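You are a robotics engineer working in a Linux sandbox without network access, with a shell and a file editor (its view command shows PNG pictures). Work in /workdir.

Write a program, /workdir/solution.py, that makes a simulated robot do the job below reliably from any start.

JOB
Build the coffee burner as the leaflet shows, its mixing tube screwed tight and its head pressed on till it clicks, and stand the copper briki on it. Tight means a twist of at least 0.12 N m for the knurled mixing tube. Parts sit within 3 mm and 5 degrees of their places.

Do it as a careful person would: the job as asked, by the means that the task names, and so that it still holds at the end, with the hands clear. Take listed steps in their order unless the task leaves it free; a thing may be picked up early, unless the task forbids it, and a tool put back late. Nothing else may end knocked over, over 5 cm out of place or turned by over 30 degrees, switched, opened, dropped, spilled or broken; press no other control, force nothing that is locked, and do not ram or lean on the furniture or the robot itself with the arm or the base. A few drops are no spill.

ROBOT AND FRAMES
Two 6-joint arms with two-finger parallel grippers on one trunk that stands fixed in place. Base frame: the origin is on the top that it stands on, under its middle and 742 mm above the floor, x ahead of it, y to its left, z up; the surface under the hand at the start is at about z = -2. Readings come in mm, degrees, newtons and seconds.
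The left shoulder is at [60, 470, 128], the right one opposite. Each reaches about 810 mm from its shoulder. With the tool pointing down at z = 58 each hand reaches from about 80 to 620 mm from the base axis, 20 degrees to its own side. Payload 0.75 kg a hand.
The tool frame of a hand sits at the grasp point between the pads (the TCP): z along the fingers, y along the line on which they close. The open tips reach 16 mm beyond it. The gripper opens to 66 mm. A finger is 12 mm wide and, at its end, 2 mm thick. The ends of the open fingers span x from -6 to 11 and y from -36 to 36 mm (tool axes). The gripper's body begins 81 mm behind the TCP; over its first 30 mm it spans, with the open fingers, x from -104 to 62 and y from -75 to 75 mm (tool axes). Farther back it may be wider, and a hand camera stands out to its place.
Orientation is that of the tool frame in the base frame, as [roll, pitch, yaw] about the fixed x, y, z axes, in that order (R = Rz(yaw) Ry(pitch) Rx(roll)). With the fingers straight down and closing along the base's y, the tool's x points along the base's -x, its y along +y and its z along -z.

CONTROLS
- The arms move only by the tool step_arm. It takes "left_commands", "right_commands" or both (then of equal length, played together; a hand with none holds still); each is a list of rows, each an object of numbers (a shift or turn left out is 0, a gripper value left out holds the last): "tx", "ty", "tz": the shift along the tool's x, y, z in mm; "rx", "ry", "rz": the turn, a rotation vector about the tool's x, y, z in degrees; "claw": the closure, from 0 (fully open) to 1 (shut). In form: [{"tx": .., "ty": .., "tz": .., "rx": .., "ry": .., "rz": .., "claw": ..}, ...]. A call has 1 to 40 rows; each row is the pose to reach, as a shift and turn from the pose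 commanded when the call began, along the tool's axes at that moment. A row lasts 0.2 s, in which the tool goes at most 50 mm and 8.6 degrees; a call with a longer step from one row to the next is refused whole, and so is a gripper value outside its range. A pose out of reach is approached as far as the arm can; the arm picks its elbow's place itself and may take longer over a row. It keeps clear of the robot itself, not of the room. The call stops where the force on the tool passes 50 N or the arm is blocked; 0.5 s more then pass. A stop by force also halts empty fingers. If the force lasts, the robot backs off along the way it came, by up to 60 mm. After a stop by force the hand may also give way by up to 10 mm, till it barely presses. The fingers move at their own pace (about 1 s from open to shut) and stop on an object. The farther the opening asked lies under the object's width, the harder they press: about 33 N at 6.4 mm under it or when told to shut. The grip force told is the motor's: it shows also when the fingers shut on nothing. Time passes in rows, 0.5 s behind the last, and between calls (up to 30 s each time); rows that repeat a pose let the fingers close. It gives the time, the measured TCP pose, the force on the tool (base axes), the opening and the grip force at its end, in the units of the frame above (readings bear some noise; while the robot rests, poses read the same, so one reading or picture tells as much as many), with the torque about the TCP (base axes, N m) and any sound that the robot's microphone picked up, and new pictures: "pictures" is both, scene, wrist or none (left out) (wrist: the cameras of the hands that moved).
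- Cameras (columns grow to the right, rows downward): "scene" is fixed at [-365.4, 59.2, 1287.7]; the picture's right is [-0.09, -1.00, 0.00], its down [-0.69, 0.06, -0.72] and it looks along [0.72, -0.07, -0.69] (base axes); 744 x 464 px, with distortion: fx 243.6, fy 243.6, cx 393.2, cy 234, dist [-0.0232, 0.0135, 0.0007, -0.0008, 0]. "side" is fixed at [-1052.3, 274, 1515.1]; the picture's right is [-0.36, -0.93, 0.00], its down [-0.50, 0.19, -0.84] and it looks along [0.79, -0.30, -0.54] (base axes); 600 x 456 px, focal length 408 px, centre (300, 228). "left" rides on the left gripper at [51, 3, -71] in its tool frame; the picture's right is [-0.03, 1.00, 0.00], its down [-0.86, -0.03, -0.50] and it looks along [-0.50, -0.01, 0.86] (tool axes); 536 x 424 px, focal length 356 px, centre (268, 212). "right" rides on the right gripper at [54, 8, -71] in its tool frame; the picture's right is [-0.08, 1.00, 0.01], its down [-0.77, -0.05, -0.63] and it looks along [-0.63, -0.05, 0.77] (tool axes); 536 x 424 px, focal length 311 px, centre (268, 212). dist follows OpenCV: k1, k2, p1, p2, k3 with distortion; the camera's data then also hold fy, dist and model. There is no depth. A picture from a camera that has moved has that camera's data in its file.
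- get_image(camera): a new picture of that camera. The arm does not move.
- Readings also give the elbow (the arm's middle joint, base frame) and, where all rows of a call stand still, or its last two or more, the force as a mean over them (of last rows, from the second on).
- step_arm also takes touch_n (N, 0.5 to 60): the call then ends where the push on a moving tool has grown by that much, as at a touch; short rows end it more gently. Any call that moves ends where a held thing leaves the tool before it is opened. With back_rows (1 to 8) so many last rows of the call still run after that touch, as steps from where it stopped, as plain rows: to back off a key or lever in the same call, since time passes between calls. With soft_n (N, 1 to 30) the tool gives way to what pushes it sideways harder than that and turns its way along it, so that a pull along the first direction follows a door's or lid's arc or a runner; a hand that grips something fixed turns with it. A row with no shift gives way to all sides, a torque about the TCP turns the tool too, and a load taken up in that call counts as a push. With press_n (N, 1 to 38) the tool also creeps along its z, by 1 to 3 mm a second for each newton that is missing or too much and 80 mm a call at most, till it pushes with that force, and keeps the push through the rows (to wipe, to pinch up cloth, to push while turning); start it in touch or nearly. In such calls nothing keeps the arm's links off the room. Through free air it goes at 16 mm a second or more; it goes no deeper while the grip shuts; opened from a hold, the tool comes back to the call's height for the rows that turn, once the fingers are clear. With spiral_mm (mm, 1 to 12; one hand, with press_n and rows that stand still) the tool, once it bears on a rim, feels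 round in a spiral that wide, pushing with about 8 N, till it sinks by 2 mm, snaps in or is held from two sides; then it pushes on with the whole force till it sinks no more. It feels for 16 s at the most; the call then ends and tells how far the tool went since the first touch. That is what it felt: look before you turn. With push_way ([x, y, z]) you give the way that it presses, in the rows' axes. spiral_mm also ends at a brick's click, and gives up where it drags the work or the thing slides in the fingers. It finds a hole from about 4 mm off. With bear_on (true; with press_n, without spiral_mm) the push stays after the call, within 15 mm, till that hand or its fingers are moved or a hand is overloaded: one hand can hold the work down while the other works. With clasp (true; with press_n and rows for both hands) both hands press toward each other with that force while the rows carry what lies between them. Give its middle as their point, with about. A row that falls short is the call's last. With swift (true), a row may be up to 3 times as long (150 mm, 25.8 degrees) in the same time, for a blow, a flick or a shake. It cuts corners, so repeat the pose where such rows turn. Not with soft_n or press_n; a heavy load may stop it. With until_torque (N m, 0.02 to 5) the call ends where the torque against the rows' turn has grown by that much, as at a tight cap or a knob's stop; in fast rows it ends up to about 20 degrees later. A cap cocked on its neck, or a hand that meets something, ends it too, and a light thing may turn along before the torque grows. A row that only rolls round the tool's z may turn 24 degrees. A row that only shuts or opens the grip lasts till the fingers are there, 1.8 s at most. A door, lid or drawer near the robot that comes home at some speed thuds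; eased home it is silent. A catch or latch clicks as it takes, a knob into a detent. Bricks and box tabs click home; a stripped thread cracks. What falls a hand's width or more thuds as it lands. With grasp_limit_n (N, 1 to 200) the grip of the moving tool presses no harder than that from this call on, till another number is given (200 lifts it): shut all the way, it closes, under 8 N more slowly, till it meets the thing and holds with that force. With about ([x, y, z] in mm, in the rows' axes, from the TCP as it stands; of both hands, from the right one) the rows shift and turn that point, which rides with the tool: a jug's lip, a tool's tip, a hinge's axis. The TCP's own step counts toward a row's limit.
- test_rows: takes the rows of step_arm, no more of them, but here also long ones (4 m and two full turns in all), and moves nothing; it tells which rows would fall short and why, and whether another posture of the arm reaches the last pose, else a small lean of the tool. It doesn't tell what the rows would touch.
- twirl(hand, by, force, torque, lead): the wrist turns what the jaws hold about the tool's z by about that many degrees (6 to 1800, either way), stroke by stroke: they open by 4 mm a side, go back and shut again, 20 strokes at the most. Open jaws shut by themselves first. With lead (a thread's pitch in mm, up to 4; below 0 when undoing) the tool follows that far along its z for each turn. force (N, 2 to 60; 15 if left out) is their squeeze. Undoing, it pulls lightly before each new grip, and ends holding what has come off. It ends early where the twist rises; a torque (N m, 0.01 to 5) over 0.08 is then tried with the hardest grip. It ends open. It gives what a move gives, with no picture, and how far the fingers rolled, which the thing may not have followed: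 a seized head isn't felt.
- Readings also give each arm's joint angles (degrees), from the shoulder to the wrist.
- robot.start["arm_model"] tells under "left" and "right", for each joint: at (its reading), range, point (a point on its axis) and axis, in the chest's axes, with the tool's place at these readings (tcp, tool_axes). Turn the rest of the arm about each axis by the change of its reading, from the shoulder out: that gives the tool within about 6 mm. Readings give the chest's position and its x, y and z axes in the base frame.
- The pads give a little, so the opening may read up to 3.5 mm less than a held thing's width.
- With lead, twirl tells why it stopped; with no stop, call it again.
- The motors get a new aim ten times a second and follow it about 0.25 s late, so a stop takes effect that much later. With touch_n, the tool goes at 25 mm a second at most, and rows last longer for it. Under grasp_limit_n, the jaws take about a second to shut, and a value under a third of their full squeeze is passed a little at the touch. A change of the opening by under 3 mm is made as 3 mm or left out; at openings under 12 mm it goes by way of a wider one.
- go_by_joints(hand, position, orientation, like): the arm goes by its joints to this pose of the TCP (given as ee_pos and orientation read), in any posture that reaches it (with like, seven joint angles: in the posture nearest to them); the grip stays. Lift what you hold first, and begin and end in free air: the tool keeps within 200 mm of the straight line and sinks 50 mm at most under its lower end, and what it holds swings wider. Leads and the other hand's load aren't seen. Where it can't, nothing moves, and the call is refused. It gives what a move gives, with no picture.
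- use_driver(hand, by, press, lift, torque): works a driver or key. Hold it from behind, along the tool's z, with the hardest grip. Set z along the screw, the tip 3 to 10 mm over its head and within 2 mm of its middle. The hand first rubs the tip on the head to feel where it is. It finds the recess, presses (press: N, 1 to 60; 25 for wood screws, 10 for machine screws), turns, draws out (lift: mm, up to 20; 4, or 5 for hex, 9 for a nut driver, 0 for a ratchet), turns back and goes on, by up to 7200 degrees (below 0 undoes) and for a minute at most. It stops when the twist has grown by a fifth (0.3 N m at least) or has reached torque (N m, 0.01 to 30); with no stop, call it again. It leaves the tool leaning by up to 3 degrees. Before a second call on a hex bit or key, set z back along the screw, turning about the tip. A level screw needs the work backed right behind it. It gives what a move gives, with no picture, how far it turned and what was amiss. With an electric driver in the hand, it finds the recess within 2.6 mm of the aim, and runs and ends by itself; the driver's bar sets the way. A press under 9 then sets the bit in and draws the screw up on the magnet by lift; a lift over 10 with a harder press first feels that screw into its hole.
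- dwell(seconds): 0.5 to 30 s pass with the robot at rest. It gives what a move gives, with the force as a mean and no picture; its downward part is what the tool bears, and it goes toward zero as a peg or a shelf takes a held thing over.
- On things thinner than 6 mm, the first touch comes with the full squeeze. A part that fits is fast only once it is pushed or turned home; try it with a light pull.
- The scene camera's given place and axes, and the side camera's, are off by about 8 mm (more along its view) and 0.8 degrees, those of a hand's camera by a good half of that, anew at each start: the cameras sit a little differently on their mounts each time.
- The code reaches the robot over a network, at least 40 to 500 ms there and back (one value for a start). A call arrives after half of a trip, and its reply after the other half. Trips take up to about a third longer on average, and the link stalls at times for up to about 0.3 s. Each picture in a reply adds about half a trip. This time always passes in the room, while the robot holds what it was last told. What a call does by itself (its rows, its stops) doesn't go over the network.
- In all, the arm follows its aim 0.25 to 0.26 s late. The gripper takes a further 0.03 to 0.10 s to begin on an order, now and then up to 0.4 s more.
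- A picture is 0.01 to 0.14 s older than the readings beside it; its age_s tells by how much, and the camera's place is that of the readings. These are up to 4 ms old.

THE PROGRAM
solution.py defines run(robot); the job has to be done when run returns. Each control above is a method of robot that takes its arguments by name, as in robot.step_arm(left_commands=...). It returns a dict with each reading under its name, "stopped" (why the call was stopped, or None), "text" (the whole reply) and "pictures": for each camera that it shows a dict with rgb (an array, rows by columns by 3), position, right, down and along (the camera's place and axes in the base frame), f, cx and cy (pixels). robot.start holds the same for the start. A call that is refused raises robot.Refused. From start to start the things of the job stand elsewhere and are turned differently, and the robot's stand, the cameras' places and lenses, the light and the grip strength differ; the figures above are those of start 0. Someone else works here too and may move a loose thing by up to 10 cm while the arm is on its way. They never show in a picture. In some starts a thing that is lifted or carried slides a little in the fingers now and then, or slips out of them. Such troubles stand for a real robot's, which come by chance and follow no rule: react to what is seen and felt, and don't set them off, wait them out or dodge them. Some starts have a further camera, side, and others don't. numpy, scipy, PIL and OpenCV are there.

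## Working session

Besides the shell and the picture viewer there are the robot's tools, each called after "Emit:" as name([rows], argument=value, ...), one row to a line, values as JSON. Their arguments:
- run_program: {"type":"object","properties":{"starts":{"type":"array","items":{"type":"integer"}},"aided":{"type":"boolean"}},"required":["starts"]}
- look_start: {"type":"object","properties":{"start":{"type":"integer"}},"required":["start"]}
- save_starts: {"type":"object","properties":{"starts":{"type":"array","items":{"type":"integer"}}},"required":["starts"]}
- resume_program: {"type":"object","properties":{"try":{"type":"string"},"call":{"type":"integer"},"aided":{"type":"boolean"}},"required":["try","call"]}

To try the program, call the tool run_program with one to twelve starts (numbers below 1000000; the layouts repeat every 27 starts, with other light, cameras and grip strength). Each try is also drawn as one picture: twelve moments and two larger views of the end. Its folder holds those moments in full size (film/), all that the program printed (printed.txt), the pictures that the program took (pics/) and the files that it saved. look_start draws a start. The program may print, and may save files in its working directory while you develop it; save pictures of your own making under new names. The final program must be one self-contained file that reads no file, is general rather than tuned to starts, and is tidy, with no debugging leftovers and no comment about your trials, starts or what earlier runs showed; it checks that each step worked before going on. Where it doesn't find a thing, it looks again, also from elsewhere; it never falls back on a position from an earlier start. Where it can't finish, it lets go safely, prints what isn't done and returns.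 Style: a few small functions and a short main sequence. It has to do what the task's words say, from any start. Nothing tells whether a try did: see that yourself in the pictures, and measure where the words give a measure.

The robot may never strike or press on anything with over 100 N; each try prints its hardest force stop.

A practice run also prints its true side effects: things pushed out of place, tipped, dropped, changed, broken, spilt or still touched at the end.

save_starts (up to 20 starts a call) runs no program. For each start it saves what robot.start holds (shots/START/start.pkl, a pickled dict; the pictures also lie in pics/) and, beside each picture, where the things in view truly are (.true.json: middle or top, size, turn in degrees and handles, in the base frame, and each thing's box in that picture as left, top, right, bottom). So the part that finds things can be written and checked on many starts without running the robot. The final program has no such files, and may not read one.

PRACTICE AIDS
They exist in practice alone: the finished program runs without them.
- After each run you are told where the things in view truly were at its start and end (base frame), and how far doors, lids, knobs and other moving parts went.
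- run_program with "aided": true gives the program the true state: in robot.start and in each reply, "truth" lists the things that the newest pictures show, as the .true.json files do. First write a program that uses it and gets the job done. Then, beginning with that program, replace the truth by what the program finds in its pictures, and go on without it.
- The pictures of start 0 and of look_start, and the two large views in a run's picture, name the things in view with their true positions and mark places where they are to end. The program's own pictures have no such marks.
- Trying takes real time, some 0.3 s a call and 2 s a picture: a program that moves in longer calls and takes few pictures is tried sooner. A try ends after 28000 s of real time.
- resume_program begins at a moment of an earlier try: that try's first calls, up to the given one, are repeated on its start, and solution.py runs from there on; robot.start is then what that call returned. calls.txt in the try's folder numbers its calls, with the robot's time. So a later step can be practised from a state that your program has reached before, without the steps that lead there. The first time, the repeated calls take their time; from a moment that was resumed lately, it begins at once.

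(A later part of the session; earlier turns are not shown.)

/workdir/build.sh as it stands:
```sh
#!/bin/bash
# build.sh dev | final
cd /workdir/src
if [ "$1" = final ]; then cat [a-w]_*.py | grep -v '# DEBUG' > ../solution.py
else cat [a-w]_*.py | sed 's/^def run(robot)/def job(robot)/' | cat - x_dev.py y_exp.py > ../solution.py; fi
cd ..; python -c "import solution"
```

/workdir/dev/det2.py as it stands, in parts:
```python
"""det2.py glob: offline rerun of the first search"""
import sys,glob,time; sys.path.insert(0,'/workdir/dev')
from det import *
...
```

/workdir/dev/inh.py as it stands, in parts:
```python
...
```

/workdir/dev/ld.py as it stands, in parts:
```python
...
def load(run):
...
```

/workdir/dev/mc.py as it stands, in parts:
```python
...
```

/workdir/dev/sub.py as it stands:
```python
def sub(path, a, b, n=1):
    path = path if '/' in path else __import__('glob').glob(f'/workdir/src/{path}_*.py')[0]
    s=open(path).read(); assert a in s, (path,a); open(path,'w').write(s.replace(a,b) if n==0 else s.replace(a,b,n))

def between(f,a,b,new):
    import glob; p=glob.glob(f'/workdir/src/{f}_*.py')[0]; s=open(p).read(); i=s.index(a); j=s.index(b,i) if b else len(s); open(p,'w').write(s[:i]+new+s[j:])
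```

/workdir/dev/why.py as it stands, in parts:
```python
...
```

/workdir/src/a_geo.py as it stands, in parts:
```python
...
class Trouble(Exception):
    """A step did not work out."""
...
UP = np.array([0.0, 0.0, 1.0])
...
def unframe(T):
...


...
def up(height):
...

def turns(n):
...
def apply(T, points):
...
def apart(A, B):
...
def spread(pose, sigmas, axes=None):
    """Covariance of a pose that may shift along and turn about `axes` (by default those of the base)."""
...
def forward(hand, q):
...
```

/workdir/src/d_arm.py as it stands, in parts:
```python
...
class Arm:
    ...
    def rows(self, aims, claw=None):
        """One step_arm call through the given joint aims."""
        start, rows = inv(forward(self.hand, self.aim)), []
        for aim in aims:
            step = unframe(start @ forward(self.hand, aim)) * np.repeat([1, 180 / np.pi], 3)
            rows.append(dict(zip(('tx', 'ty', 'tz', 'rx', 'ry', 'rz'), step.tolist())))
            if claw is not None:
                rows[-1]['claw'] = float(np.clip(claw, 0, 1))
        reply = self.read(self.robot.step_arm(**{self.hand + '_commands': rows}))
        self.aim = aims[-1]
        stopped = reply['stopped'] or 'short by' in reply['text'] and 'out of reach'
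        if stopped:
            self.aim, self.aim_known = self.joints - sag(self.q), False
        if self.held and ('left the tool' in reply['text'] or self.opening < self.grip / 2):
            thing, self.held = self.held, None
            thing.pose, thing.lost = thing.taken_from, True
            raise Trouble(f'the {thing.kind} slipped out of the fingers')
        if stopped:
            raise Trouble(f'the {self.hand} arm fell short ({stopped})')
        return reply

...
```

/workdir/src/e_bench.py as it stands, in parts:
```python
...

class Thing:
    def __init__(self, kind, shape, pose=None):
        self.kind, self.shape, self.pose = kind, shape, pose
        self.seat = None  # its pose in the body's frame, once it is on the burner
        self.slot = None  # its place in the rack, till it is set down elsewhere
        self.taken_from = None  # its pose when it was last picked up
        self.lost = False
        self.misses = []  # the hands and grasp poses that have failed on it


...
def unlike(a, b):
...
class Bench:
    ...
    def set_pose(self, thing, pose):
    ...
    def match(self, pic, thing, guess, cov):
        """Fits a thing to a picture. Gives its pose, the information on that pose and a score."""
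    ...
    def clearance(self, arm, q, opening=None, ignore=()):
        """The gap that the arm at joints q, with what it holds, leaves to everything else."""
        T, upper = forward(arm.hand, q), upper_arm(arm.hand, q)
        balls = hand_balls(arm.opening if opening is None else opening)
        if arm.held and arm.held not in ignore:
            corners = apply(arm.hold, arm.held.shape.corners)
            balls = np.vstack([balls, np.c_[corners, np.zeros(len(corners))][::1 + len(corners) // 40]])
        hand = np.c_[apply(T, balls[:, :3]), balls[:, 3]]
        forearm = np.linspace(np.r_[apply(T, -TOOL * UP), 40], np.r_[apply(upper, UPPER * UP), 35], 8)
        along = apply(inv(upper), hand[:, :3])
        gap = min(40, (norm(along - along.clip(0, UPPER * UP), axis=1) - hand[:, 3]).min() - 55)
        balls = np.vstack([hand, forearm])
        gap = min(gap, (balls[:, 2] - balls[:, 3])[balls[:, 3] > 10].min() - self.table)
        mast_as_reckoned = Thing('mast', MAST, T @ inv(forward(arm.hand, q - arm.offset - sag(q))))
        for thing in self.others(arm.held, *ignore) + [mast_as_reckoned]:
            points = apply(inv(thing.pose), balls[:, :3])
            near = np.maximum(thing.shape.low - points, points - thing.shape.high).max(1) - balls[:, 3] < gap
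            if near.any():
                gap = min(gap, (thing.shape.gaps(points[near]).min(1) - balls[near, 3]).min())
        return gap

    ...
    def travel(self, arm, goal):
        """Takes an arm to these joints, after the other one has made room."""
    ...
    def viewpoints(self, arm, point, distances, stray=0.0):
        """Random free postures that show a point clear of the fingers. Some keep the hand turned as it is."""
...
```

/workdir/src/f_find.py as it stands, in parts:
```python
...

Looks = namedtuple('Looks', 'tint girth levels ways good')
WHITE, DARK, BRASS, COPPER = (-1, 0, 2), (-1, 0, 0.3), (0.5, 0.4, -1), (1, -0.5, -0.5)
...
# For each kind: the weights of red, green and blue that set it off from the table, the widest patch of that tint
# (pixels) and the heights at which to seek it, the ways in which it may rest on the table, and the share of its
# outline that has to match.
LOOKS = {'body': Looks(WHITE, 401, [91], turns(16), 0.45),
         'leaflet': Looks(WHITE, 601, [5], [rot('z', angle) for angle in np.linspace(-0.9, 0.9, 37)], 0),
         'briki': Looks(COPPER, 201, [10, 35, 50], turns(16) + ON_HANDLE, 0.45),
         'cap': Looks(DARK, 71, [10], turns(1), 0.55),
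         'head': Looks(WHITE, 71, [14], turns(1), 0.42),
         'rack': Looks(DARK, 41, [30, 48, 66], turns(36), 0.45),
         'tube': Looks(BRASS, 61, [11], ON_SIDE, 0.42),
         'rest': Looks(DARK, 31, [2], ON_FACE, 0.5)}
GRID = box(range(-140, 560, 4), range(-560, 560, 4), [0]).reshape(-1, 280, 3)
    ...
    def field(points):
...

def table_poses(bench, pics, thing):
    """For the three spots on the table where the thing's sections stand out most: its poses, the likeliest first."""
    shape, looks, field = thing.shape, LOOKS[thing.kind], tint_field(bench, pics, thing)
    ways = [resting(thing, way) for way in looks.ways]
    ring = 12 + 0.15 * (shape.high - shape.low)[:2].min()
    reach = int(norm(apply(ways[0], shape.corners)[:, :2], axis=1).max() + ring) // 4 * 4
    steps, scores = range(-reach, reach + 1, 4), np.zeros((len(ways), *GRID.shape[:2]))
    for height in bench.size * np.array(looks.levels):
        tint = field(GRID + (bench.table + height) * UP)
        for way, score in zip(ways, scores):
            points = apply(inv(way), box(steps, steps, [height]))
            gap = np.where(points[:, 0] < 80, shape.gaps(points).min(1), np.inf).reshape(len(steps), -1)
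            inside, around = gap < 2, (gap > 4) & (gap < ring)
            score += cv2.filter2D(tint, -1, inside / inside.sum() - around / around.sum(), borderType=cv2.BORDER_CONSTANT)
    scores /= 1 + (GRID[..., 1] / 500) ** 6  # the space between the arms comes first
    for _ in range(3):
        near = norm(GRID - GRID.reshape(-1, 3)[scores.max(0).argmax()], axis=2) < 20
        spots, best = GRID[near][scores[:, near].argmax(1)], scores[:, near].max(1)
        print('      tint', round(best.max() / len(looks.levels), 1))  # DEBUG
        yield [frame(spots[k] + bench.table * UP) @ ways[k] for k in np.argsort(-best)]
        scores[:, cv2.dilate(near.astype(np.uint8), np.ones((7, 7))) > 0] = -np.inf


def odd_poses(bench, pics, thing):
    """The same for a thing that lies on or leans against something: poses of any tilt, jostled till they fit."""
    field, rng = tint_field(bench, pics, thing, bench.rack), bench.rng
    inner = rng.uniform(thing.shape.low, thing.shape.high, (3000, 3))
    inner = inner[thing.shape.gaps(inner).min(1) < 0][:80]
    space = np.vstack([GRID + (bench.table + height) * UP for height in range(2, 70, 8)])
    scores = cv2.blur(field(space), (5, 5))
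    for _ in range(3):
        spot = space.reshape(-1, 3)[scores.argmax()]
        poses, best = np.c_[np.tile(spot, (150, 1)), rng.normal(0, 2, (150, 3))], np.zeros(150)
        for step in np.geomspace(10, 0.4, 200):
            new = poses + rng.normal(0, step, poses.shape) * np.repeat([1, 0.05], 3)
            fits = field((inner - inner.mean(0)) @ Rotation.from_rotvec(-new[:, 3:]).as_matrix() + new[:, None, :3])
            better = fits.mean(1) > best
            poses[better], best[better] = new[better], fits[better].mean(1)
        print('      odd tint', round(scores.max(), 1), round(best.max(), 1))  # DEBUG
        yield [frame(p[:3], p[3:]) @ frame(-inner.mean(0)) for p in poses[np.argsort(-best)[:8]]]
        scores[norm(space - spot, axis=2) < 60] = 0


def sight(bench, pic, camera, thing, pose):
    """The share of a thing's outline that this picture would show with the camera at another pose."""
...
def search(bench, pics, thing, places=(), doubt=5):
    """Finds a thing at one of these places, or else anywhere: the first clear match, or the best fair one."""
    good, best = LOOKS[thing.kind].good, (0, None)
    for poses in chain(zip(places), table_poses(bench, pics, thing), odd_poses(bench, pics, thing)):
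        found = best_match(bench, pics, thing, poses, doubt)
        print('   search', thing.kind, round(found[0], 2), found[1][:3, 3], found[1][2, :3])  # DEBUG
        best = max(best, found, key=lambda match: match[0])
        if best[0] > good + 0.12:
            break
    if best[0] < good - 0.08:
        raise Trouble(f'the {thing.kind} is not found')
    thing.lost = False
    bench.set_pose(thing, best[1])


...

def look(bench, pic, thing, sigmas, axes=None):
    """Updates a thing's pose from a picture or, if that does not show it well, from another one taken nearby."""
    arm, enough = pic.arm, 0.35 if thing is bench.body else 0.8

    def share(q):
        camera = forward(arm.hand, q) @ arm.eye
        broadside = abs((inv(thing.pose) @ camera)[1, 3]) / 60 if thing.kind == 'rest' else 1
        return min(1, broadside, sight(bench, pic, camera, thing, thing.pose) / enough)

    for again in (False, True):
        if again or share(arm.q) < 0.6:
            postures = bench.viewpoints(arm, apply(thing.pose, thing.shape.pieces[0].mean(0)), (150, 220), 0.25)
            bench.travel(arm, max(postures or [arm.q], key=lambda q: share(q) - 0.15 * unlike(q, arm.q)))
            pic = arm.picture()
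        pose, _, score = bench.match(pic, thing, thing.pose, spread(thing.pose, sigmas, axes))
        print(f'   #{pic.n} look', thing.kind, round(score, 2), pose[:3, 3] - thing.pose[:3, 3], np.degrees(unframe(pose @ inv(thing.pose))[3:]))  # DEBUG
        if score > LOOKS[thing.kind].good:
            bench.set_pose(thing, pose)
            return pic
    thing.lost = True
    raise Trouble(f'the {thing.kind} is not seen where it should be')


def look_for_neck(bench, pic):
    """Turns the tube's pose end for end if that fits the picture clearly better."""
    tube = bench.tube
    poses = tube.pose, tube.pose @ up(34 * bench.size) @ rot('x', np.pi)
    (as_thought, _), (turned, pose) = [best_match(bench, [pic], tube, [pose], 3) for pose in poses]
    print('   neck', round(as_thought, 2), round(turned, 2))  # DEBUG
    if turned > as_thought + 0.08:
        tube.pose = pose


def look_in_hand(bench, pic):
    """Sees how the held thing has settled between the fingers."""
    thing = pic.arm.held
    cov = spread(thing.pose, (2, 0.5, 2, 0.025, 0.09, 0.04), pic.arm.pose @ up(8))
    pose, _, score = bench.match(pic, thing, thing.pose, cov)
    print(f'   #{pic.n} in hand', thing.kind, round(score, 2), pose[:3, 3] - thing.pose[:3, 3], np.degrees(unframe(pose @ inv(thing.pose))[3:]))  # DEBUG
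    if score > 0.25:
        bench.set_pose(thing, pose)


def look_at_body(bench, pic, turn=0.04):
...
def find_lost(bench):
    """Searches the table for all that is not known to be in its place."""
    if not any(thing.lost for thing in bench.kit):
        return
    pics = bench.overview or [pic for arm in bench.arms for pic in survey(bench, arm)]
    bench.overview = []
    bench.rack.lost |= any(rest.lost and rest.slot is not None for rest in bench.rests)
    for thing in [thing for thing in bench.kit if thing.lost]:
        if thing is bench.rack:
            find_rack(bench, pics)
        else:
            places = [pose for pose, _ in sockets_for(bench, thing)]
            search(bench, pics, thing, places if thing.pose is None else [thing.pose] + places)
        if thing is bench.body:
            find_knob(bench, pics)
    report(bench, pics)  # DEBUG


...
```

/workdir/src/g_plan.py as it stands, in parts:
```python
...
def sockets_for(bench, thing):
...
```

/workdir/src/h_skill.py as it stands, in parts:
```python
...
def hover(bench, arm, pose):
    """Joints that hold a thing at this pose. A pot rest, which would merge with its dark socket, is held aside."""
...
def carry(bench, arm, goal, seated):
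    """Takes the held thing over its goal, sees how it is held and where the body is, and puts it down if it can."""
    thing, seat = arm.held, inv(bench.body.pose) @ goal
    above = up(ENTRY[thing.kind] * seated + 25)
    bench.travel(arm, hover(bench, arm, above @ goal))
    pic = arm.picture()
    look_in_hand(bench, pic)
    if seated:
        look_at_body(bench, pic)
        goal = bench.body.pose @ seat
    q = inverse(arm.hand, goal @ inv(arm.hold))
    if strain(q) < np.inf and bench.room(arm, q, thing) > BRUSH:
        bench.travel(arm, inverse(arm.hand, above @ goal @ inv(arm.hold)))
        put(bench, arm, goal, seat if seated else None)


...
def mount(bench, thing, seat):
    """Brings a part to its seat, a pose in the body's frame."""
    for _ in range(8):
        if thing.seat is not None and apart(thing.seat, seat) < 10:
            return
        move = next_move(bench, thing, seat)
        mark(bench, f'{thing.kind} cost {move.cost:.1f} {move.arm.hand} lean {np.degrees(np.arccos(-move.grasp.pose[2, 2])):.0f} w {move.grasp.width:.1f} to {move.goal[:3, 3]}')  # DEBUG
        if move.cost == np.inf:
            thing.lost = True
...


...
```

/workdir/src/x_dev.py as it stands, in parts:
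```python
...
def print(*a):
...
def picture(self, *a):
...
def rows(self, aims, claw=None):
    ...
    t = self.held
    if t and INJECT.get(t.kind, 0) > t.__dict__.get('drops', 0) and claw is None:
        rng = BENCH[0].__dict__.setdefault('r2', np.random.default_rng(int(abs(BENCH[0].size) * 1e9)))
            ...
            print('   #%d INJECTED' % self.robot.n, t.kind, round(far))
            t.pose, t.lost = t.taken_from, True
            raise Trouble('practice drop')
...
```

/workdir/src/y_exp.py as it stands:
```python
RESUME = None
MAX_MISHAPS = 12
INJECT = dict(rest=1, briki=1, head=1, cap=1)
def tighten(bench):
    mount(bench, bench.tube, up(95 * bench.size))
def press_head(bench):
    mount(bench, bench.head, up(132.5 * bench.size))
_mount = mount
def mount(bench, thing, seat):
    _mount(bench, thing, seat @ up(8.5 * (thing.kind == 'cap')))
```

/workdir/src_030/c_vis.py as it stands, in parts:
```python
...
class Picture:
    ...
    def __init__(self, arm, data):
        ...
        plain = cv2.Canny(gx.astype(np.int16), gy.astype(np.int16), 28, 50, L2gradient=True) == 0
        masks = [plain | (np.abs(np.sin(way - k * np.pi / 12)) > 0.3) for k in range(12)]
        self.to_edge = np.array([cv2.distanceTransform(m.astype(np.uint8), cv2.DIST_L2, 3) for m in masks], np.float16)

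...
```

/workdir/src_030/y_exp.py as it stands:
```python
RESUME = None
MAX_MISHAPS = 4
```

```bash
cd /workdir && cat > /tmp/e.py <<'E'
import sys; sys.path.insert(0,'/workdir/dev')
from sub import *
between('f','def look(','def look_for_neck','''def look(bench, pic, thing, sigmas, axes=None):
    """Updates a thing's pose from a picture or, if that does not show it well, from others taken nearby."""
    arm, middle, failed = pic.arm, apply(thing.pose, thing.shape.pieces[0].mean(0)), []
    enough, face = (0.35, UP / 110) if thing is bench.body else (0.8, thing.pose[:3, 1] / 60)

    def merit(q):
        camera = forward(arm.hand, q) @ arm.eye
        face_on = abs((camera[:3, 3] - middle) @ face) if thing.kind in ('body', 'rest') else 1
        novelty = min([1] + [apart(camera, other) / 100 for other in failed])
        return min(1, face_on, sight(bench, pic, camera, thing, thing.pose) / enough) * novelty

    while len(failed) < 3:
        if failed or merit(arm.q) < 0.6:
            postures = bench.viewpoints(arm, middle, (150, 220), 0.25)
            bench.travel(arm, max(postures or [arm.q], key=lambda q: merit(q) - 0.12 * unlike(q, arm.q)))
            pic = arm.picture()
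        pose, _, score = bench.match(pic, thing, thing.pose, spread(thing.pose, sigmas, axes))
        print(f'   #{pic.n} look', thing.kind, round(score, 2), pose[:3, 3] - thing.pose[:3, 3], np.degrees(unframe(pose @ inv(thing.pose))[3:]), round(merit(arm.q), 2))  # DEBUG
        if score > LOOKS[thing.kind].good:
            bench.set_pose(thing, pose)
            return pic
        failed.append(pic.pose)
    thing.lost = True
    raise Trouble(f'the {thing.kind} is not seen where it should be')


''')
sub('f','''    cov = spread(thing.pose, (2, 0.5, 2, 0.025, 0.09, 0.04), pic.arm.pose @ up(8))
    pose, _, score = bench.match(pic, thing, thing.pose, cov)
''','''    covs = [spread(thing.pose, (slide, 0.5, slide, 0.025, 0.09, 0.04), pic.arm.pose @ up(8)) for slide in (2, 6)]
    settled, slid = [bench.match(pic, thing, thing.pose, cov) for cov in covs]
    pose, _, score = slid if slid[2] > settled[2] + 0.1 else settled
''')
sub('f',"'tint girth levels ways good')","'tint girth levels ways good sure')")
sub('f',"""and the share of its
# outline that has to match.""","""and the shares of its
# outline that make a good match and a sure one.""")
sub('f',"turns(16), 0.45),","turns(16), 0.45, 0.54),")
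sub('f',"37)], 0),","37)], 0, 0),")
sub('f',"ON_HANDLE, 0.45),","ON_HANDLE, 0.45, 0.57),")
sub('f',"turns(1), 0.55),","turns(1), 0.55, 0.72),")
sub('f',"turns(1), 0.42),","turns(1), 0.42, 0.56),")
sub('f',"turns(36), 0.45),","turns(36), 0.45, 0.57),")
sub('f',"ON_SIDE, 0.42),","ON_SIDE, 0.42, 0.58),")
sub('f',"ON_FACE, 0.5)}","ON_FACE, 0.55, 0.75)}")
sub('f',"good, best = LOOKS[thing.kind].good, (0, None)","looks, best = LOOKS[thing.kind], (0, None)")
sub('f',"best[0] > good + 0.12","best[0] > looks.sure")
sub('f',"best[0] < good - 0.08","best[0] < looks.good - 0.08")
sub('f',"    scores /= 1 + (GRID[..., 1] / 500) ** 6  # the space between the arms comes first\n","    scores *= likelihood(thing, GRID)\n")
sub('f',"scores = cv2.blur(field(space), (5, 5))","scores = cv2.blur(field(space), (5, 5)) * likelihood(thing, space)")
sub('f','def table_poses(','''def likelihood(thing, points):
    """A thing is sought first near where it was last known to be, or else between the arms."""
    if thing.pose is None:
        return 1 / (1 + (points[..., 1] / 500) ** 6)
    return 0.2 + 0.8 / (1 + (norm((points - thing.pose[:3, 3])[..., :2], axis=-1) / 220) ** 4)


def table_poses(''')
sub('f','''            places = [pose for pose, _ in sockets_for(bench, thing)]
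            search(bench, pics, thing, places if thing.pose is None else [thing.pose] + places)
''','''            places = [thing.pose, thing.taken_from] + [pose for pose, _ in sockets_for(bench, thing)]
            search(bench, pics, thing, [pose for pose in places if pose is not None])
''')
sub('d','''            thing, self.held = self.held, None
            thing.pose, thing.lost = thing.taken_from, True
''','''            thing, self.held.lost, self.held = self.held, True, None
''')
sub('x',"t.pose, t.lost = t.taken_from, True","t.lost = True")
sub('e',"[balls[:, 3] > 10].min() - self.table)","[balls[:, 3] > 10].min() - self.table, FAR_EDGE - (hand[:, 0] + hand[:, 3]).max())")
sub('e',"class Thing:","FAR_EDGE = 530  # the hands stay short of whatever stands behind the table\n\n\nclass Thing:")
sub('h','''    bench.travel(arm, hover(bench, arm, above @ goal))
    pic = arm.picture()
    look_in_hand(bench, pic)
    if seated:
        look_at_body(bench, pic)
        goal''','''    bench.travel(arm, hover(bench, arm, above @ goal))
    pic = arm.picture()
    look_in_hand(bench, pic)
    if seated:
        last = look_at_body(bench, pic)
        if last is not pic:
            look_in_hand(bench, last)
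        goal''')
sub('i','range(8)','range(12)')
E
python /tmp/e.py && sed -i 's/MAX_MISHAPS = 12/MAX_MISHAPS = 18/' src/y_exp.py && ./build.sh && python dev/det2.py '032*'
```

```text
214 bo 0.69 d7 | br 0.82 d5 | ca 0.95 d5 | he 0.84 d5 | ra 0.83 d3 | tu 0.77 d5 | le  d22 28s
216 bo 0.57 d3 | br 0.74 d4 | ca 0.8 d3 | he 0.66 d1 | ra 0.64 d6 | tu 0.5/0.33/0.28/0.51/0.25/0.25 d6 | le  d10 49s
```

```bash
cd /workdir && cat > /tmp/e.py <<'E'
import sys; sys.path.insert(0,'/workdir/dev')
from sub import *
sub('x',"INJECT.get(t.kind, 0) > t.__dict__.get('drops', 0) and","INJECT.get(t.kind, 0) > t.__dict__.setdefault('drops', np.random.default_rng(int(abs(t.pose[0, 3]) * 1e6)).random()) and")
sub('y',"dict(rest=1, briki=1, head=1, cap=1)","dict(rest=0.5, briki=1.5, head=0.3, cap=0.3, tube=0.3)")
E
python /tmp/e.py && ./build.sh && cat > dev/o.sh <<'E'
#!/bin/bash
# o.sh 033_217 FROM-PATTERN [TO-PATTERN]
r=${1/_/_start}
grep -v -e ' land ' -e 'truth' -e 'sunk 0' -e ' tint' -e 'search rest 0.[0-3]' -e 'joints allow.*\]"\] \[' /workdir/runs/$r/out.txt | cut -c1-170 | sed -n "/$2/,/${3:-XXXX}/p"
E
chmod +x dev/o.sh
```

```text
(no output)
```

Emit:
run_program(starts=[217,218,219], aided=true)

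```text
start 217: the program ran to its end; ended at 1077 s after 662 calls; force stops 1, the hardest at 51 N; side effects: the hand isn't clear of gazaki rest0; gazaki rest0 was dropped, not set down; picture: runs/033_start217/film.png
truly, at the start (base frame, mm): burner body middle [143.0, -5.0, 50.0], turned 97.0 degrees; flame cap middle [316.0, 202.0, 2.0], turned -67.0 degrees; pot rest middle [79.0, -108.0, 33.0], turned -107.0 degrees; pot rest middle [112.0, -118.0, 33.0], turned -107.0 degrees; pot rest middle [145.0, -127.0, 33.0], turned -107.0 degrees; pot rest middle [178.0, -137.0, 33.0], turned -107.0 degrees; copper briki middle [198.0, -298.0, 38.0], turned -31.0 degrees; knurled mixing tube middle [228.0, 125.0, 7.0], turned 69.0 degrees; burner head middle [2.0, 144.0, 3.0], turned 170.0 degrees; cappuccino cup middle [473.0, 552.0, 29.0], turned -58.0 degrees; ouzo glass middle [609.0, -427.0, 52.0], turned -19.0 degrees
truly, at the end (base frame, mm): burner body middle [143.0, -4.0, 50.0], turned 96.0 degrees; flame cap middle [141.0, -1.0, 140.0], turned -97.0 degrees; pot rest middle [44.0, -40.0, -2.0], turned -72.0 degrees; pot rest middle [108.0, -7.0, 118.0], turned -174.0 degrees; pot rest middle [178.0, 1.0, 119.0], turned 6.0 degrees; pot rest middle [139.0, 30.0, 117.0], turned 96.0 degrees; copper briki middle [198.0, -298.0, 38.0], turned -31.0 degrees; knurled mixing tube middle [143.0, -4.0, 107.0], turned -15.0 degrees; burner head middle [142.0, -3.0, 132.0], turned 75.0 degrees; pot rest rack middle [103.0, -201.0, 6.0], turned -92.0 degrees; cappuccino cup middle [473.0, 552.0, 29.0], turned -58.0 degrees
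Mishap: the head is not seen where it should be
Mishap: practice drop
Mishap: the rest slipped out of the fingers
Mishap: the right arm fell short (out of reach)
Mishap: no grasp suited the rest as it was
Mishap: the right arm fell short (stopped in row 8 (right hand): the force on the tool passed its limit at 51 N (the readings are from after the stop); the commanded pose is now the measured one)
Mishap: the right arm fell short (out of reach)
Mishap: the right arm fell short (out of reach)
Mishap: the right arm fell short (out of reach)
Mishap: the right arm fell short (out of reach)
Mishap: the right arm fell short (out of reach)
Mishap: the right arm fell short (out of reach)
Mishap: the right arm fell short (out of reach)
Mishap: the right arm fell short (out of reach)
Mishap: it found no way there; nothing moved
Mishap: the right arm fell short (out of reach)
Mishap: the right arm fell short (out of reach)
Mishap: the right arm fell short (out of reach)
Mishap: the right arm fell short (out of reach)
Traceback cent call last):
  File "solution.py", line 1610, in run
    job(R)
    ~~~^^^
  File "solution.py", line 1469, in job
    persist(bench, withdraw)
    ~~~~~~~^^^^^^^^^^^^^^^^^
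  File "solution.py", line 1445, in persist
    mishap(bench, attempt)  # DEBUG
    ~~~~~~^^^^^^^^^^^^^^^^
  File "solution.py", line 1553, in mishap
    if R.mishaps > MAX_MISHAPS: raise RuntimeError('too many mishaps')
                                ^^^^^^^^^^^^^^^^^^^^^^^^^^^^^^^^^^^^^^
RuntimeError: too many mishaps

calls 661 cpu 114

start 218: the program ran to its end; ended at 1395 s after 815 calls; force stops 0; side effects: none; picture: runs/033_start218/film.png
truly, at the start (base frame, mm): burner body middle [158.0, 45.0, 52.0], turned -148.0 degrees; flame cap middle [303.0, 230.0, -1.0], turned -137.0 degrees; pot rest middle [120.0, -109.0, 34.0], turned -84.0 degrees; pot rest middle [158.0, -105.0, 34.0], turned -84.0 degrees; pot rest middle [197.0, -101.0, 34.0], turned -84.0 degrees; pot rest middle [235.0, -97.0, 34.0], turned -84.0 degrees; copper briki middle [333.0, -223.0, 39.0], turned -53.0 degrees; knurled mixing tube middle [311.0, 136.0, 4.0], turned 157.0 degrees; burner head middle [170.0, 237.0, 0.0], turned 54.0 degrees; leaflet middle [481.0, 150.0, 128.0], turned -93.0 degrees; pot rest rack middle [179.0, -118.0, 4.0], turned -84.0 degrees; ouzo glass middle [605.0, -409.0, 49.0], turned -67.0 degrees
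truly, at the end (base frame, mm): burner body middle [158.0, 45.0, 52.0], turned -149.0 degrees; flame cap middle [160.0, 44.0, 152.0], turned -6.0 degrees; pot rest middle [119.0, -95.0, 10.0], turned -84.0 degrees; pot rest middle [125.0, 24.0, 128.0], turned -149.0 degrees; pot rest middle [327.0, 171.0, -5.0], turned 81.0 degrees; pot rest middle [138.0, 79.0, 129.0], turned 121.0 degrees; copper briki middle [333.0, -223.0, 39.0], turned -53.0 degrees; knurled mixing tube middle [158.0, 45.0, 116.0], turned 30.0 degrees; burner head middle [159.0, 45.0, 143.0], turned 120.0 degrees; cappuccino cup middle [438.0, 653.0, 27.0], turned -118.0 degrees
Mishap: the head is not seen where it should be
Mishap: practice drop
Mishap: the cap slipped out of the fingers
Mishap: practice drop
Mishap: the rest does not go into its seat
Mishap: the rest does not go into its seat
Mishap: the rest does not go into its seat
Mishap: the rest does not go into its seat
Mishap: the rest does not go into its seat
Mishap: the rest does not go into its seat
Mishap: the rest does not go into its seat
Mishap: the rest does not go into its seat
Mishap: the rest does not go into its seat
Mishap: the rest does not go into its seat
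Mishap: the rest does not go into its seat
Mishap: the rest does not sit right
Mishap: the rest does not go into its seat
Not done: fit pot rest 3, fit pot rest 4, find the knob, stand the briki on
calls 815 cpu 137

start 219: the program ran to its end; ended at 2294 s after 1232 calls; force stops 4, the hardest at 65 N; side effects: none; picture: runs/033_start219/film.png
truly, at the start (base frame, mm): burner body middle [181.0, -9.0, 50.0], turned 176.0 degrees; flame cap middle [122.0, 243.0, -2.0], turned -31.0 degrees; pot rest middle [99.0, -127.0, 32.0], turned -107.0 degrees; pot rest middle [135.0, -137.0, 32.0], turned -107.0 degrees; pot rest middle [170.0, -148.0, 32.0], turned -107.0 degrees; pot rest middle [206.0, -158.0, 32.0], turned -107.0 degrees; copper briki middle [137.0, -309.0, 37.0], turned 6.0 degrees; knurled mixing tube middle [222.0, 143.0, 3.0], turned -74.0 degrees; burner head middle [255.0, 348.0, 0.0], turned 148.0 degrees; leaflet middle [462.0, -177.0, 120.0], turned -101.0 degrees; pot rest rack middle [148.0, -157.0, 3.0], turned -107.0 degrees; ouzo glass middle [354.0, -575.0, 47.0], turned -68.0 degrees
truly, at the end (base frame, mm): burner body middle [197.0, 10.0, 50.0], turned 176.0 degrees; flame cap middle [191.0, 7.0, 143.0], turned 42.0 degrees; pot rest middle [179.0, -5.0, 89.0], turned 152.0 degrees; pot rest middle [198.0, 48.0, 123.0], turned 86.0 degrees; pot rest middle [234.0, 6.0, 122.0], turned -4.0 degrees; pot rest middle [138.0, -99.0, -6.0], turned 59.0 degrees; copper briki middle [137.0, -309.0, 37.0], turned 6.0 degrees; knurled mixing tube middle [197.0, 10.0, 112.0], turned -34.0 degrees; burner head middle [194.0, 9.0, 136.0], turned -3.0 degrees; ouzo glass middle [354.0, -575.0, 47.0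], turned -68.0 degrees
Mishap: practice drop
Mishap: practice drop
Mishap: the head is not seen where it should be
Mishap: practice drop
Mishap: practice drop
Mishap: practice drop
Mishap: the rest is not seen where it should be
Mishap: no grasp suited the rest as it was
Mishap: no grasp suited the rest as it was
Mishap: no grasp suited the rest as it was
Mishap: no grasp suited the rest as it was
Mishap: no grasp suited the rest as it was
Mishap: the right arm fell short (stopped in row 2 (right hand): the force on the tool passed its limit at 56 N (the readings are from after the stop); the commanded pose is now the measured one)
Mishap: no grasp suited the rest as it was
Mishap: the right arm fell short (stopped in row 2 (right hand): the force on the tool passed its limit at 50 N (the readings are from after the stop); the commanded pose is now the measured one)
Mishap: the right arm fell short (stopped in row 2 (right hand): the force on the tool passed its limit at 65 N (the readings are from after the stop); the commanded pose is now the measured one)
Mishap: the right arm fell short (stopped in row 8 (right hand): the force on the tool passed its limit at 52 N (the readings are from after the stop); the commanded pose is now the measured one)
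Mishap: the right arm fell short (stopped in row 13 (right hand): the arm was blocked (hand on something outside); the commanded pose is now the measured one)
Not done: fit pot rest 3, fit pot rest 4, find the knob, stand the briki on
calls 1232 cpu 460
```

```bash
cd /workdir && dev/o.sh 033_217 'INJECTED' | head -70; grep '!!' runs/033_start217/out.txt | sed -n '4,8p' | cut -c1-420
```

```text
   #277 INJECTED rest 100
Mishap: practice drop
   search rest 0.93 [  37.93 -118.73   -2.98] [0. 1. 0.]
== #317 rest cost 3.3 right lean 0 w 3.8 to [87.12 -8.74 81.  ]
   #322 look rest 0.94 [-1.94 -1.8  -0.1 ] [-0.09  0.06 -0.65] 0.99
   #327 down [ 0.03  0.28 -0.64 -0.11  0.3  -0.29]
   #328 grip 2.8 -1.0
   #331 in hand rest 0.94 [-0.88 -0.21 -1.03] [-0.22  0.81  0.19]
   #331 look body 0.77 [ 1.15  0.6  -0.2 ] [ 0.09 -0.04  0.25] 0.98
   #340 over [-0.19 -0.3  24.84] [-0.04  0.02 -0.03]
   #351 look body 0.78 [-0.12  0.18  0.03] [ 0.05 -0.03 -0.23] 1
   #353 look rest 0.73 [1.1  0.95 0.81] [-1.84 -0.6   0.07] 0.85
   seat rest [-1.19 -0.85  0.81  1.89  0.42  0.07]
== #353 rest cost 3.2 right lean 0 w 3.8 to [183.52   0.77  80.8 ]
   #358 look rest 0.96 [-3.29 -4.63 -0.93] [ 0.13 -0.    0.24] 0.99
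   #364 down [-1.01  0.04  0.1  -0.   -0.11  0.1 ]
   #365 grip 2.8 -1.0
   #369 in hand rest 0.61 [-2.29 -0.27 -0.36] [-0.21  1.71 -0.18]
   #369 look body 0.79 [-1.01 -0.2  -0.11] [-0.15 -0.05  0.24] 1
   #373 over [-0.07 -0.34 24.77] [-0.27 -0.05 -0.09]
   sunk 1.5
   sunk 2.5
   #387 look body 0.76 [ 0.6  -0.14  0.2 ] [-0.08 -0.04 -0.15] 1
   #389 look rest 0.75 [-0.65  0.49  0.89] [-3.96  2.47  0.01] 0.88
   seat rest [-0.6   0.55  0.9  -3.7   2.84  0.01]
== #389 rest cost 23.0 right lean 110 w 13.4 to [ 320.   -284.64   -2.98]
   #392 look rest 0.87 [-0.93 -1.1   0.39] [-0.07  0.15  0.22] 0.86
   #400 down [-0.24 -0.77 -0.03 -0.59 -0.32  0.12]
   #403 grip 12.2 -1.2
   #406 in hand rest 0.98 [-0.41  0.29 -0.01] [ 0.28  0.36 -0.06]
   #408 over [0.88 0.13 3.93] [ 0.07 -0.23  0.04]
== #413 rest cost 11.7 right lean 49 w 13.4 to [139.81 -51.44  80.9 ]
   #419 look rest 0.85 [-0.49  0.    0.61] [ 0.16 -0.33  0.01] 1
   #426 down [-0.06  0.2  -0.43  0.12 -0.02  0.  ]
   #429 grip 12.2 -1.2
   #433 in hand rest 0.82 [-1.09 -0.49 -2.04] [-0.93  2.36  0.44]
   #435 look body 0.73 [ 1.89  0.17 -0.57] [-0.07  0.1   0.07] 1
   #435 in hand rest 0.81 [ 0.01  0.04 -0.08] [ 0.02 -0.04  0.01]
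Mishap: the rest slipped out of the fingers
   !! #436 ["right joints allow a turn about the tool's z of: [110.0, -230.0]", 'stopped in row 5 (right hand): the held thing left the tool; the commanded pose is now th
   search rest 0.45 [122.16 -62.11  80.38] [ 0. -0.  1.]
   search rest 0.82 [  49.97 -135.91   -2.98] [ 0. -1.  0.]
== #476 rest cost inf left lean 0 w 40.8 to [141.92 -51.16  80.38]
== #476 shove rest right [  42.05 -107.57   12.79] [ 124.76 -155.32   12.79]
Mishap: the right arm fell short (out of reach)
   search rest 0.83 [  50.72 -131.98   -2.98] [ 0. -1.  0.]
== #521 rest cost inf left lean 0 w 40.8 to [141.92 -51.16  80.38]
== #521 shove rest right [123.56 -98.84  10.6 ] [  84.78 -166.02   10.6 ]
   #524 heard: thud
   #526 down [ 0.19  1.41 -0.62 -0.07 -0.17 -0.06]
Mishap: no grasp suited the rest as it was
   search rest 0.89 [-15.34 -68.95  -2.98] [ 0. -1.  0.]
== #569 rest cost inf left lean 0 w 40.8 to [141.92 -51.16  80.38]
== #569 shove rest right [-31.02 -90.1    9.62] [ 55.87 -39.93   9.62]
   #575 down [ 0.88 -1.86 -0.09  0.48  0.12 -0.39]
Mishap: the right arm fell short (stopped in row 8 (right hand): the force on the tool passed its limit at 51 N (the readings are from after the stop); the commanded pose
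   !! #578 ["right hand out of reach, approached as far as the arm can: row 7 (row 7: the arm would meet the robot's body; short by 9.0 mm and 0.0 degrees)", "right joint
   search rest 0.88 [-12.68 -66.81  -2.98] [ 0. -1.  0.]
== #619 rest cost inf left lean 0 w 40.8 to [141.92 -51.16  80.38]
== #619 shove rest right [-28.46 -87.72   9.62] [ 58.42 -37.56   9.62]
   #625 down [ 0.68 -1.49  0.26  0.44  0.21 -0.08]
Mishap: the right arm fell short (out of reach)
   !! #628 ["right hand out of reach, approached as far as the arm can: row 6 (row 6: the arm would meet the robot's body; short by 6.0 mm and 0.0 degrees)", "right joint
Mishap: the right arm fell short (out of reach)
   !! #631 ["right hand out of reach, approached as far as the arm can: row 1 (row 1: the arm would meet the robot's body; short by 29.0 mm and 3.0 degrees)", "right join
Mishap: the right arm fell short (out of reach)
   !! #634 ["right hand out of reach, approached as far as the arm can: row 1 (row 1: the arm would meet the robot's body; short by 11.0 mm and 1.0 degrees)", "right join
Mishap: the right arm fell short (out of reach)
   !! #637 ["right hand out of reach, approached as far as the arm can: row 1 (row 1: the arm would meet the robot's body; short by 11.0 mm and 1.0 degrees)", "right join
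Mishap: the right arm fell short (out of reach)
   !! #480 ["right hand out of reach, approached as far as the arm can: row 3 (row 3: the arm would meet the robot's body; short by 4.0 mm and 0.0 degrees)", "right joints allow a turn about the tool's z of: [20.0, 0.0]"] [66.1, 0.0]
   !! #530 ["right joints allow a turn about the tool's z of: [100.0, -240.0]"] [66.1, 0.0]
   !! #578 ["right hand out of reach, approached as far as the arm can: row 7 (row 7: the arm would meet the robot's body; short by 9.0 mm and 0.0 degrees)", "right joints allow a turn about the tool's z of: [280.0, -60.0]", 'stops so far: 1, the hardest at 51 N', 'stopped in row 8 (right hand): the force on the tool passed its limit at 51 N (the readings are from after the stop); the commanded pose is now the measur
   !! #628 ["right hand out of reach, approached as far as the arm can: row 6 (row 6: the arm would meet the robot's body; short by 6.0 mm and 0.0 degrees)", "right joints allow a turn about the tool's z of: [0.0, -30.0]", 'stops so far: 1, the hardest at 51 N'] [66.1, 0.0]
   !! #631 ["right hand out of reach, approached as far as the arm can: row 1 (row 1: the arm would meet the robot's body; short by 29.0 mm and 3.0 degrees)", "right joints allow a turn about the tool's z of: [0.0, -30.0]", 'stops so far: 1, the hardest at 51 N'] [66.1, 24.8]
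```

View /workdir/runs/033_start217/film.png

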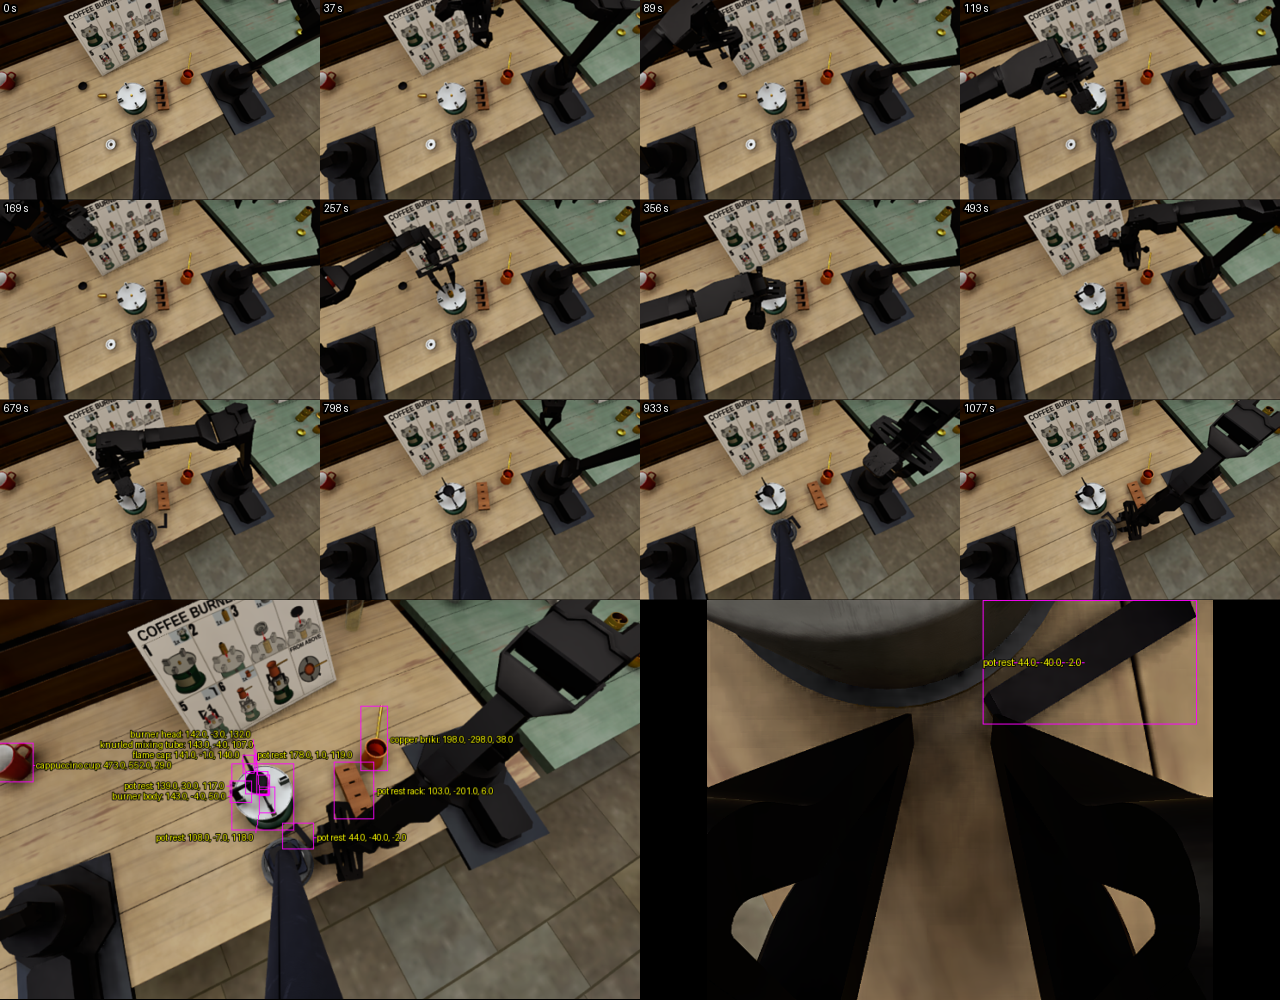

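```bash
cd /workdir && python - <<'E'
import pickle,cv2,numpy as np,glob
L=pickle.load(open('runs/033_start217/log.pkl','rb'))
for e in L[627:636]:
    r=e['r']; c=e['kw'].get('right_commands'); print(e['n'],r.get('right_ee_pos'),len(c),{k:round(v,1) for k,v in c[-1].items()},r['stopped'],[l[:330] for l in r['text'].split('\n') if 'short' in l or 'command' in l])
E
dev/o.sh 033_218 'INJECTED rest' | head -32; grep -A8 over runs/033_start218/out.txt | tail -12 | cut -c1-100
```

```text
627 [-28.6, -85.1, 12.0] 4 {'tx': 0.2, 'ty': 0.2, 'tz': 0.1, 'rx': 0.0, 'ry': -0.0, 'rz': 0.0} None []
628 [-27.8, -84.6, 12.7] 18 {'tx': 74.6, 'ty': 71.6, 'tz': 27.8, 'rx': -0.3, 'ry': 1.9, 'rz': 0.3} None ["right hand out of reach, approached as far as the arm can: row 6 (row 6: the arm would meet the robot's body; short by 6.0 mm and 0.0 degrees)"]
629 [-27.8, -84.6, 12.7] 4 {'tx': 0.0, 'ty': 0.0, 'tz': -0.0, 'rx': 0.0, 'ry': 0.0, 'rz': -0.0} None []
630 [-5.1, -72.3, 12.8] 3 {'tx': 0.0, 'ty': 0.0, 'tz': -0.0, 'rx': 0.0, 'ry': 0.0, 'rz': -0.0, 'claw': 0.6} None []
631 [-5.1, -72.3, 12.8] 7 {'tx': 37.3, 'ty': 15.8, 'tz': -27.6, 'rx': -0.7, 'ry': 1.9, 'rz': 1.9} None ["right hand out of reach, approached as far as the arm can: row 1 (row 1: the arm would meet the robot's body; short by 29.0 mm and 3.0 degrees)"]
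632 [-5.1, -72.3, 12.8] 4 {'tx': -0.0, 'ty': 0.0, 'tz': 0.0, 'rx': 0.0, 'ry': 0.0, 'rz': 0.0} None []
633 [-5.1, -72.3, 12.8] 3 {'tx': -0.0, 'ty': 0.0, 'tz': 0.0, 'rx': 0.0, 'ry': 0.0, 'rz': 0.0, 'claw': 0.6} None []
634 [-5.1, -72.3, 12.8] 7 {'tx': 22.0, 'ty': -3.6, 'tz': -34.2, 'rx': 0.5, 'ry': 0.8, 'rz': -0.1} None ["right hand out of reach, approached as far as the arm can: row 1 (row 1: the arm would meet the robot's body; short by 11.0 mm and 1.0 degrees)"]
635 [-5.1, -72.3, 12.8] 4 {'tx': 0.0, 'ty': -0.0, 'tz': 0.0, 'rx': -0.0, 'ry': -0.0, 'rz': -0.0} None []
   #377 INJECTED rest 33
Mishap: practice drop
   search rest 0.5 [ 121.8 -120.5   20. ] [-0.03  0.    1.  ]
   search rest 0.68 [ 130.02 -128.47   -3.31] [0. 0. 1.]
   search rest 0.51 [123.88 -46.52  -5.57] [ 0. -1.  0.]
   search rest 0.49 [108.05 -53.39  -5.57] [ 0. -1.  0.]
   search rest 0.92 [ 123.37 -137.39   19.26] [ 0.99 -0.01  0.14]
== #416 rest cost 4.1 left lean 12 w 4.3 to [208.67  72.2   88.49]
   #423 look rest 0.83 [ 3.05 -4.4  -0.43] [-0.11 -0.27 -0.57] 0.99
   #434 down [ 0.2  -0.7  -0.51  0.02  0.18  0.01]
   #435 grip 3.1 -1.2
   #439 in hand rest 0.89 [ 2.15  6.5  -4.21] [ 5.24 -1.85  0.3 ]
   #441 look body 0.73 [-0.52 -1.45 -0.38] [-0.08 -0.21  0.21] 1
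   #441 in hand rest 0.94 [0.44 0.32 0.02] [ 0.3  -0.28 -0.2 ]
   #444 over [ 0.41 -0.24 27.25] [-0.02  0.04  0.16]
   sunk 1.5
   sunk 2.5
   sunk 3.5
   sunk 2.0
Mishap: the rest does not go into its seat
== #456 rest cost 0.4 left lean 8 w 3.1 to [116.14  15.79  87.73]
   #459 in hand rest 0.92 [-0.92 -0.62  0.28] [-0.49  0.74 -0.01]
   #461 look body 0.79 [-0.37 -0.5   0.46] [-0.01 -0.02 -0.05] 1
   #461 in hand rest 0.87 [ 2.22  1.34 -1.21] [ 1.85 -2.95  0.18]
   #479 over [-0.23 -0.79 26.47] [-0.17  0.24  0.08]
   sunk 1.5
   sunk 2.5
   #493 look body 0.87 [ 0.24  0.26 -0.08] [-0.01  0.   -0.03] 0.75
   #495 look rest 0.8 [ 0.33 -1.01  1.71] [ 2.81 -1.22 -0.04] 0.95
   seat rest [ 0.23  1.03  1.71 -1.77  2.49 -0.05]
== #495 rest cost 4.6 left lean 12 w 4.3 to [207.56  70.77  88.64]
   #500 look rest 0.81 [ 2.88 -4.32 -0.26] [-0.05 -0.27 -0.59] 0.99
   sunk 1.5
      #797 land 22.3 [ 1.16 -5.42]
   sunk 2.5
      #799 land 22.4 [ 1.25 -4.78]
   sunk 3.5
--
   #808 over [ 0.54 -0.39  2.68] [-0.15 -0.21 -0.12]
   sunk 0
      #809 land 0.0 [ 0.83 -0.85]
      #810 land 0.0 [ 0.83 -0.85]
Not done: fit pot rest 3, fit pot rest 4, find the knob, stand the briki on
calls 815 cpu 137
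```

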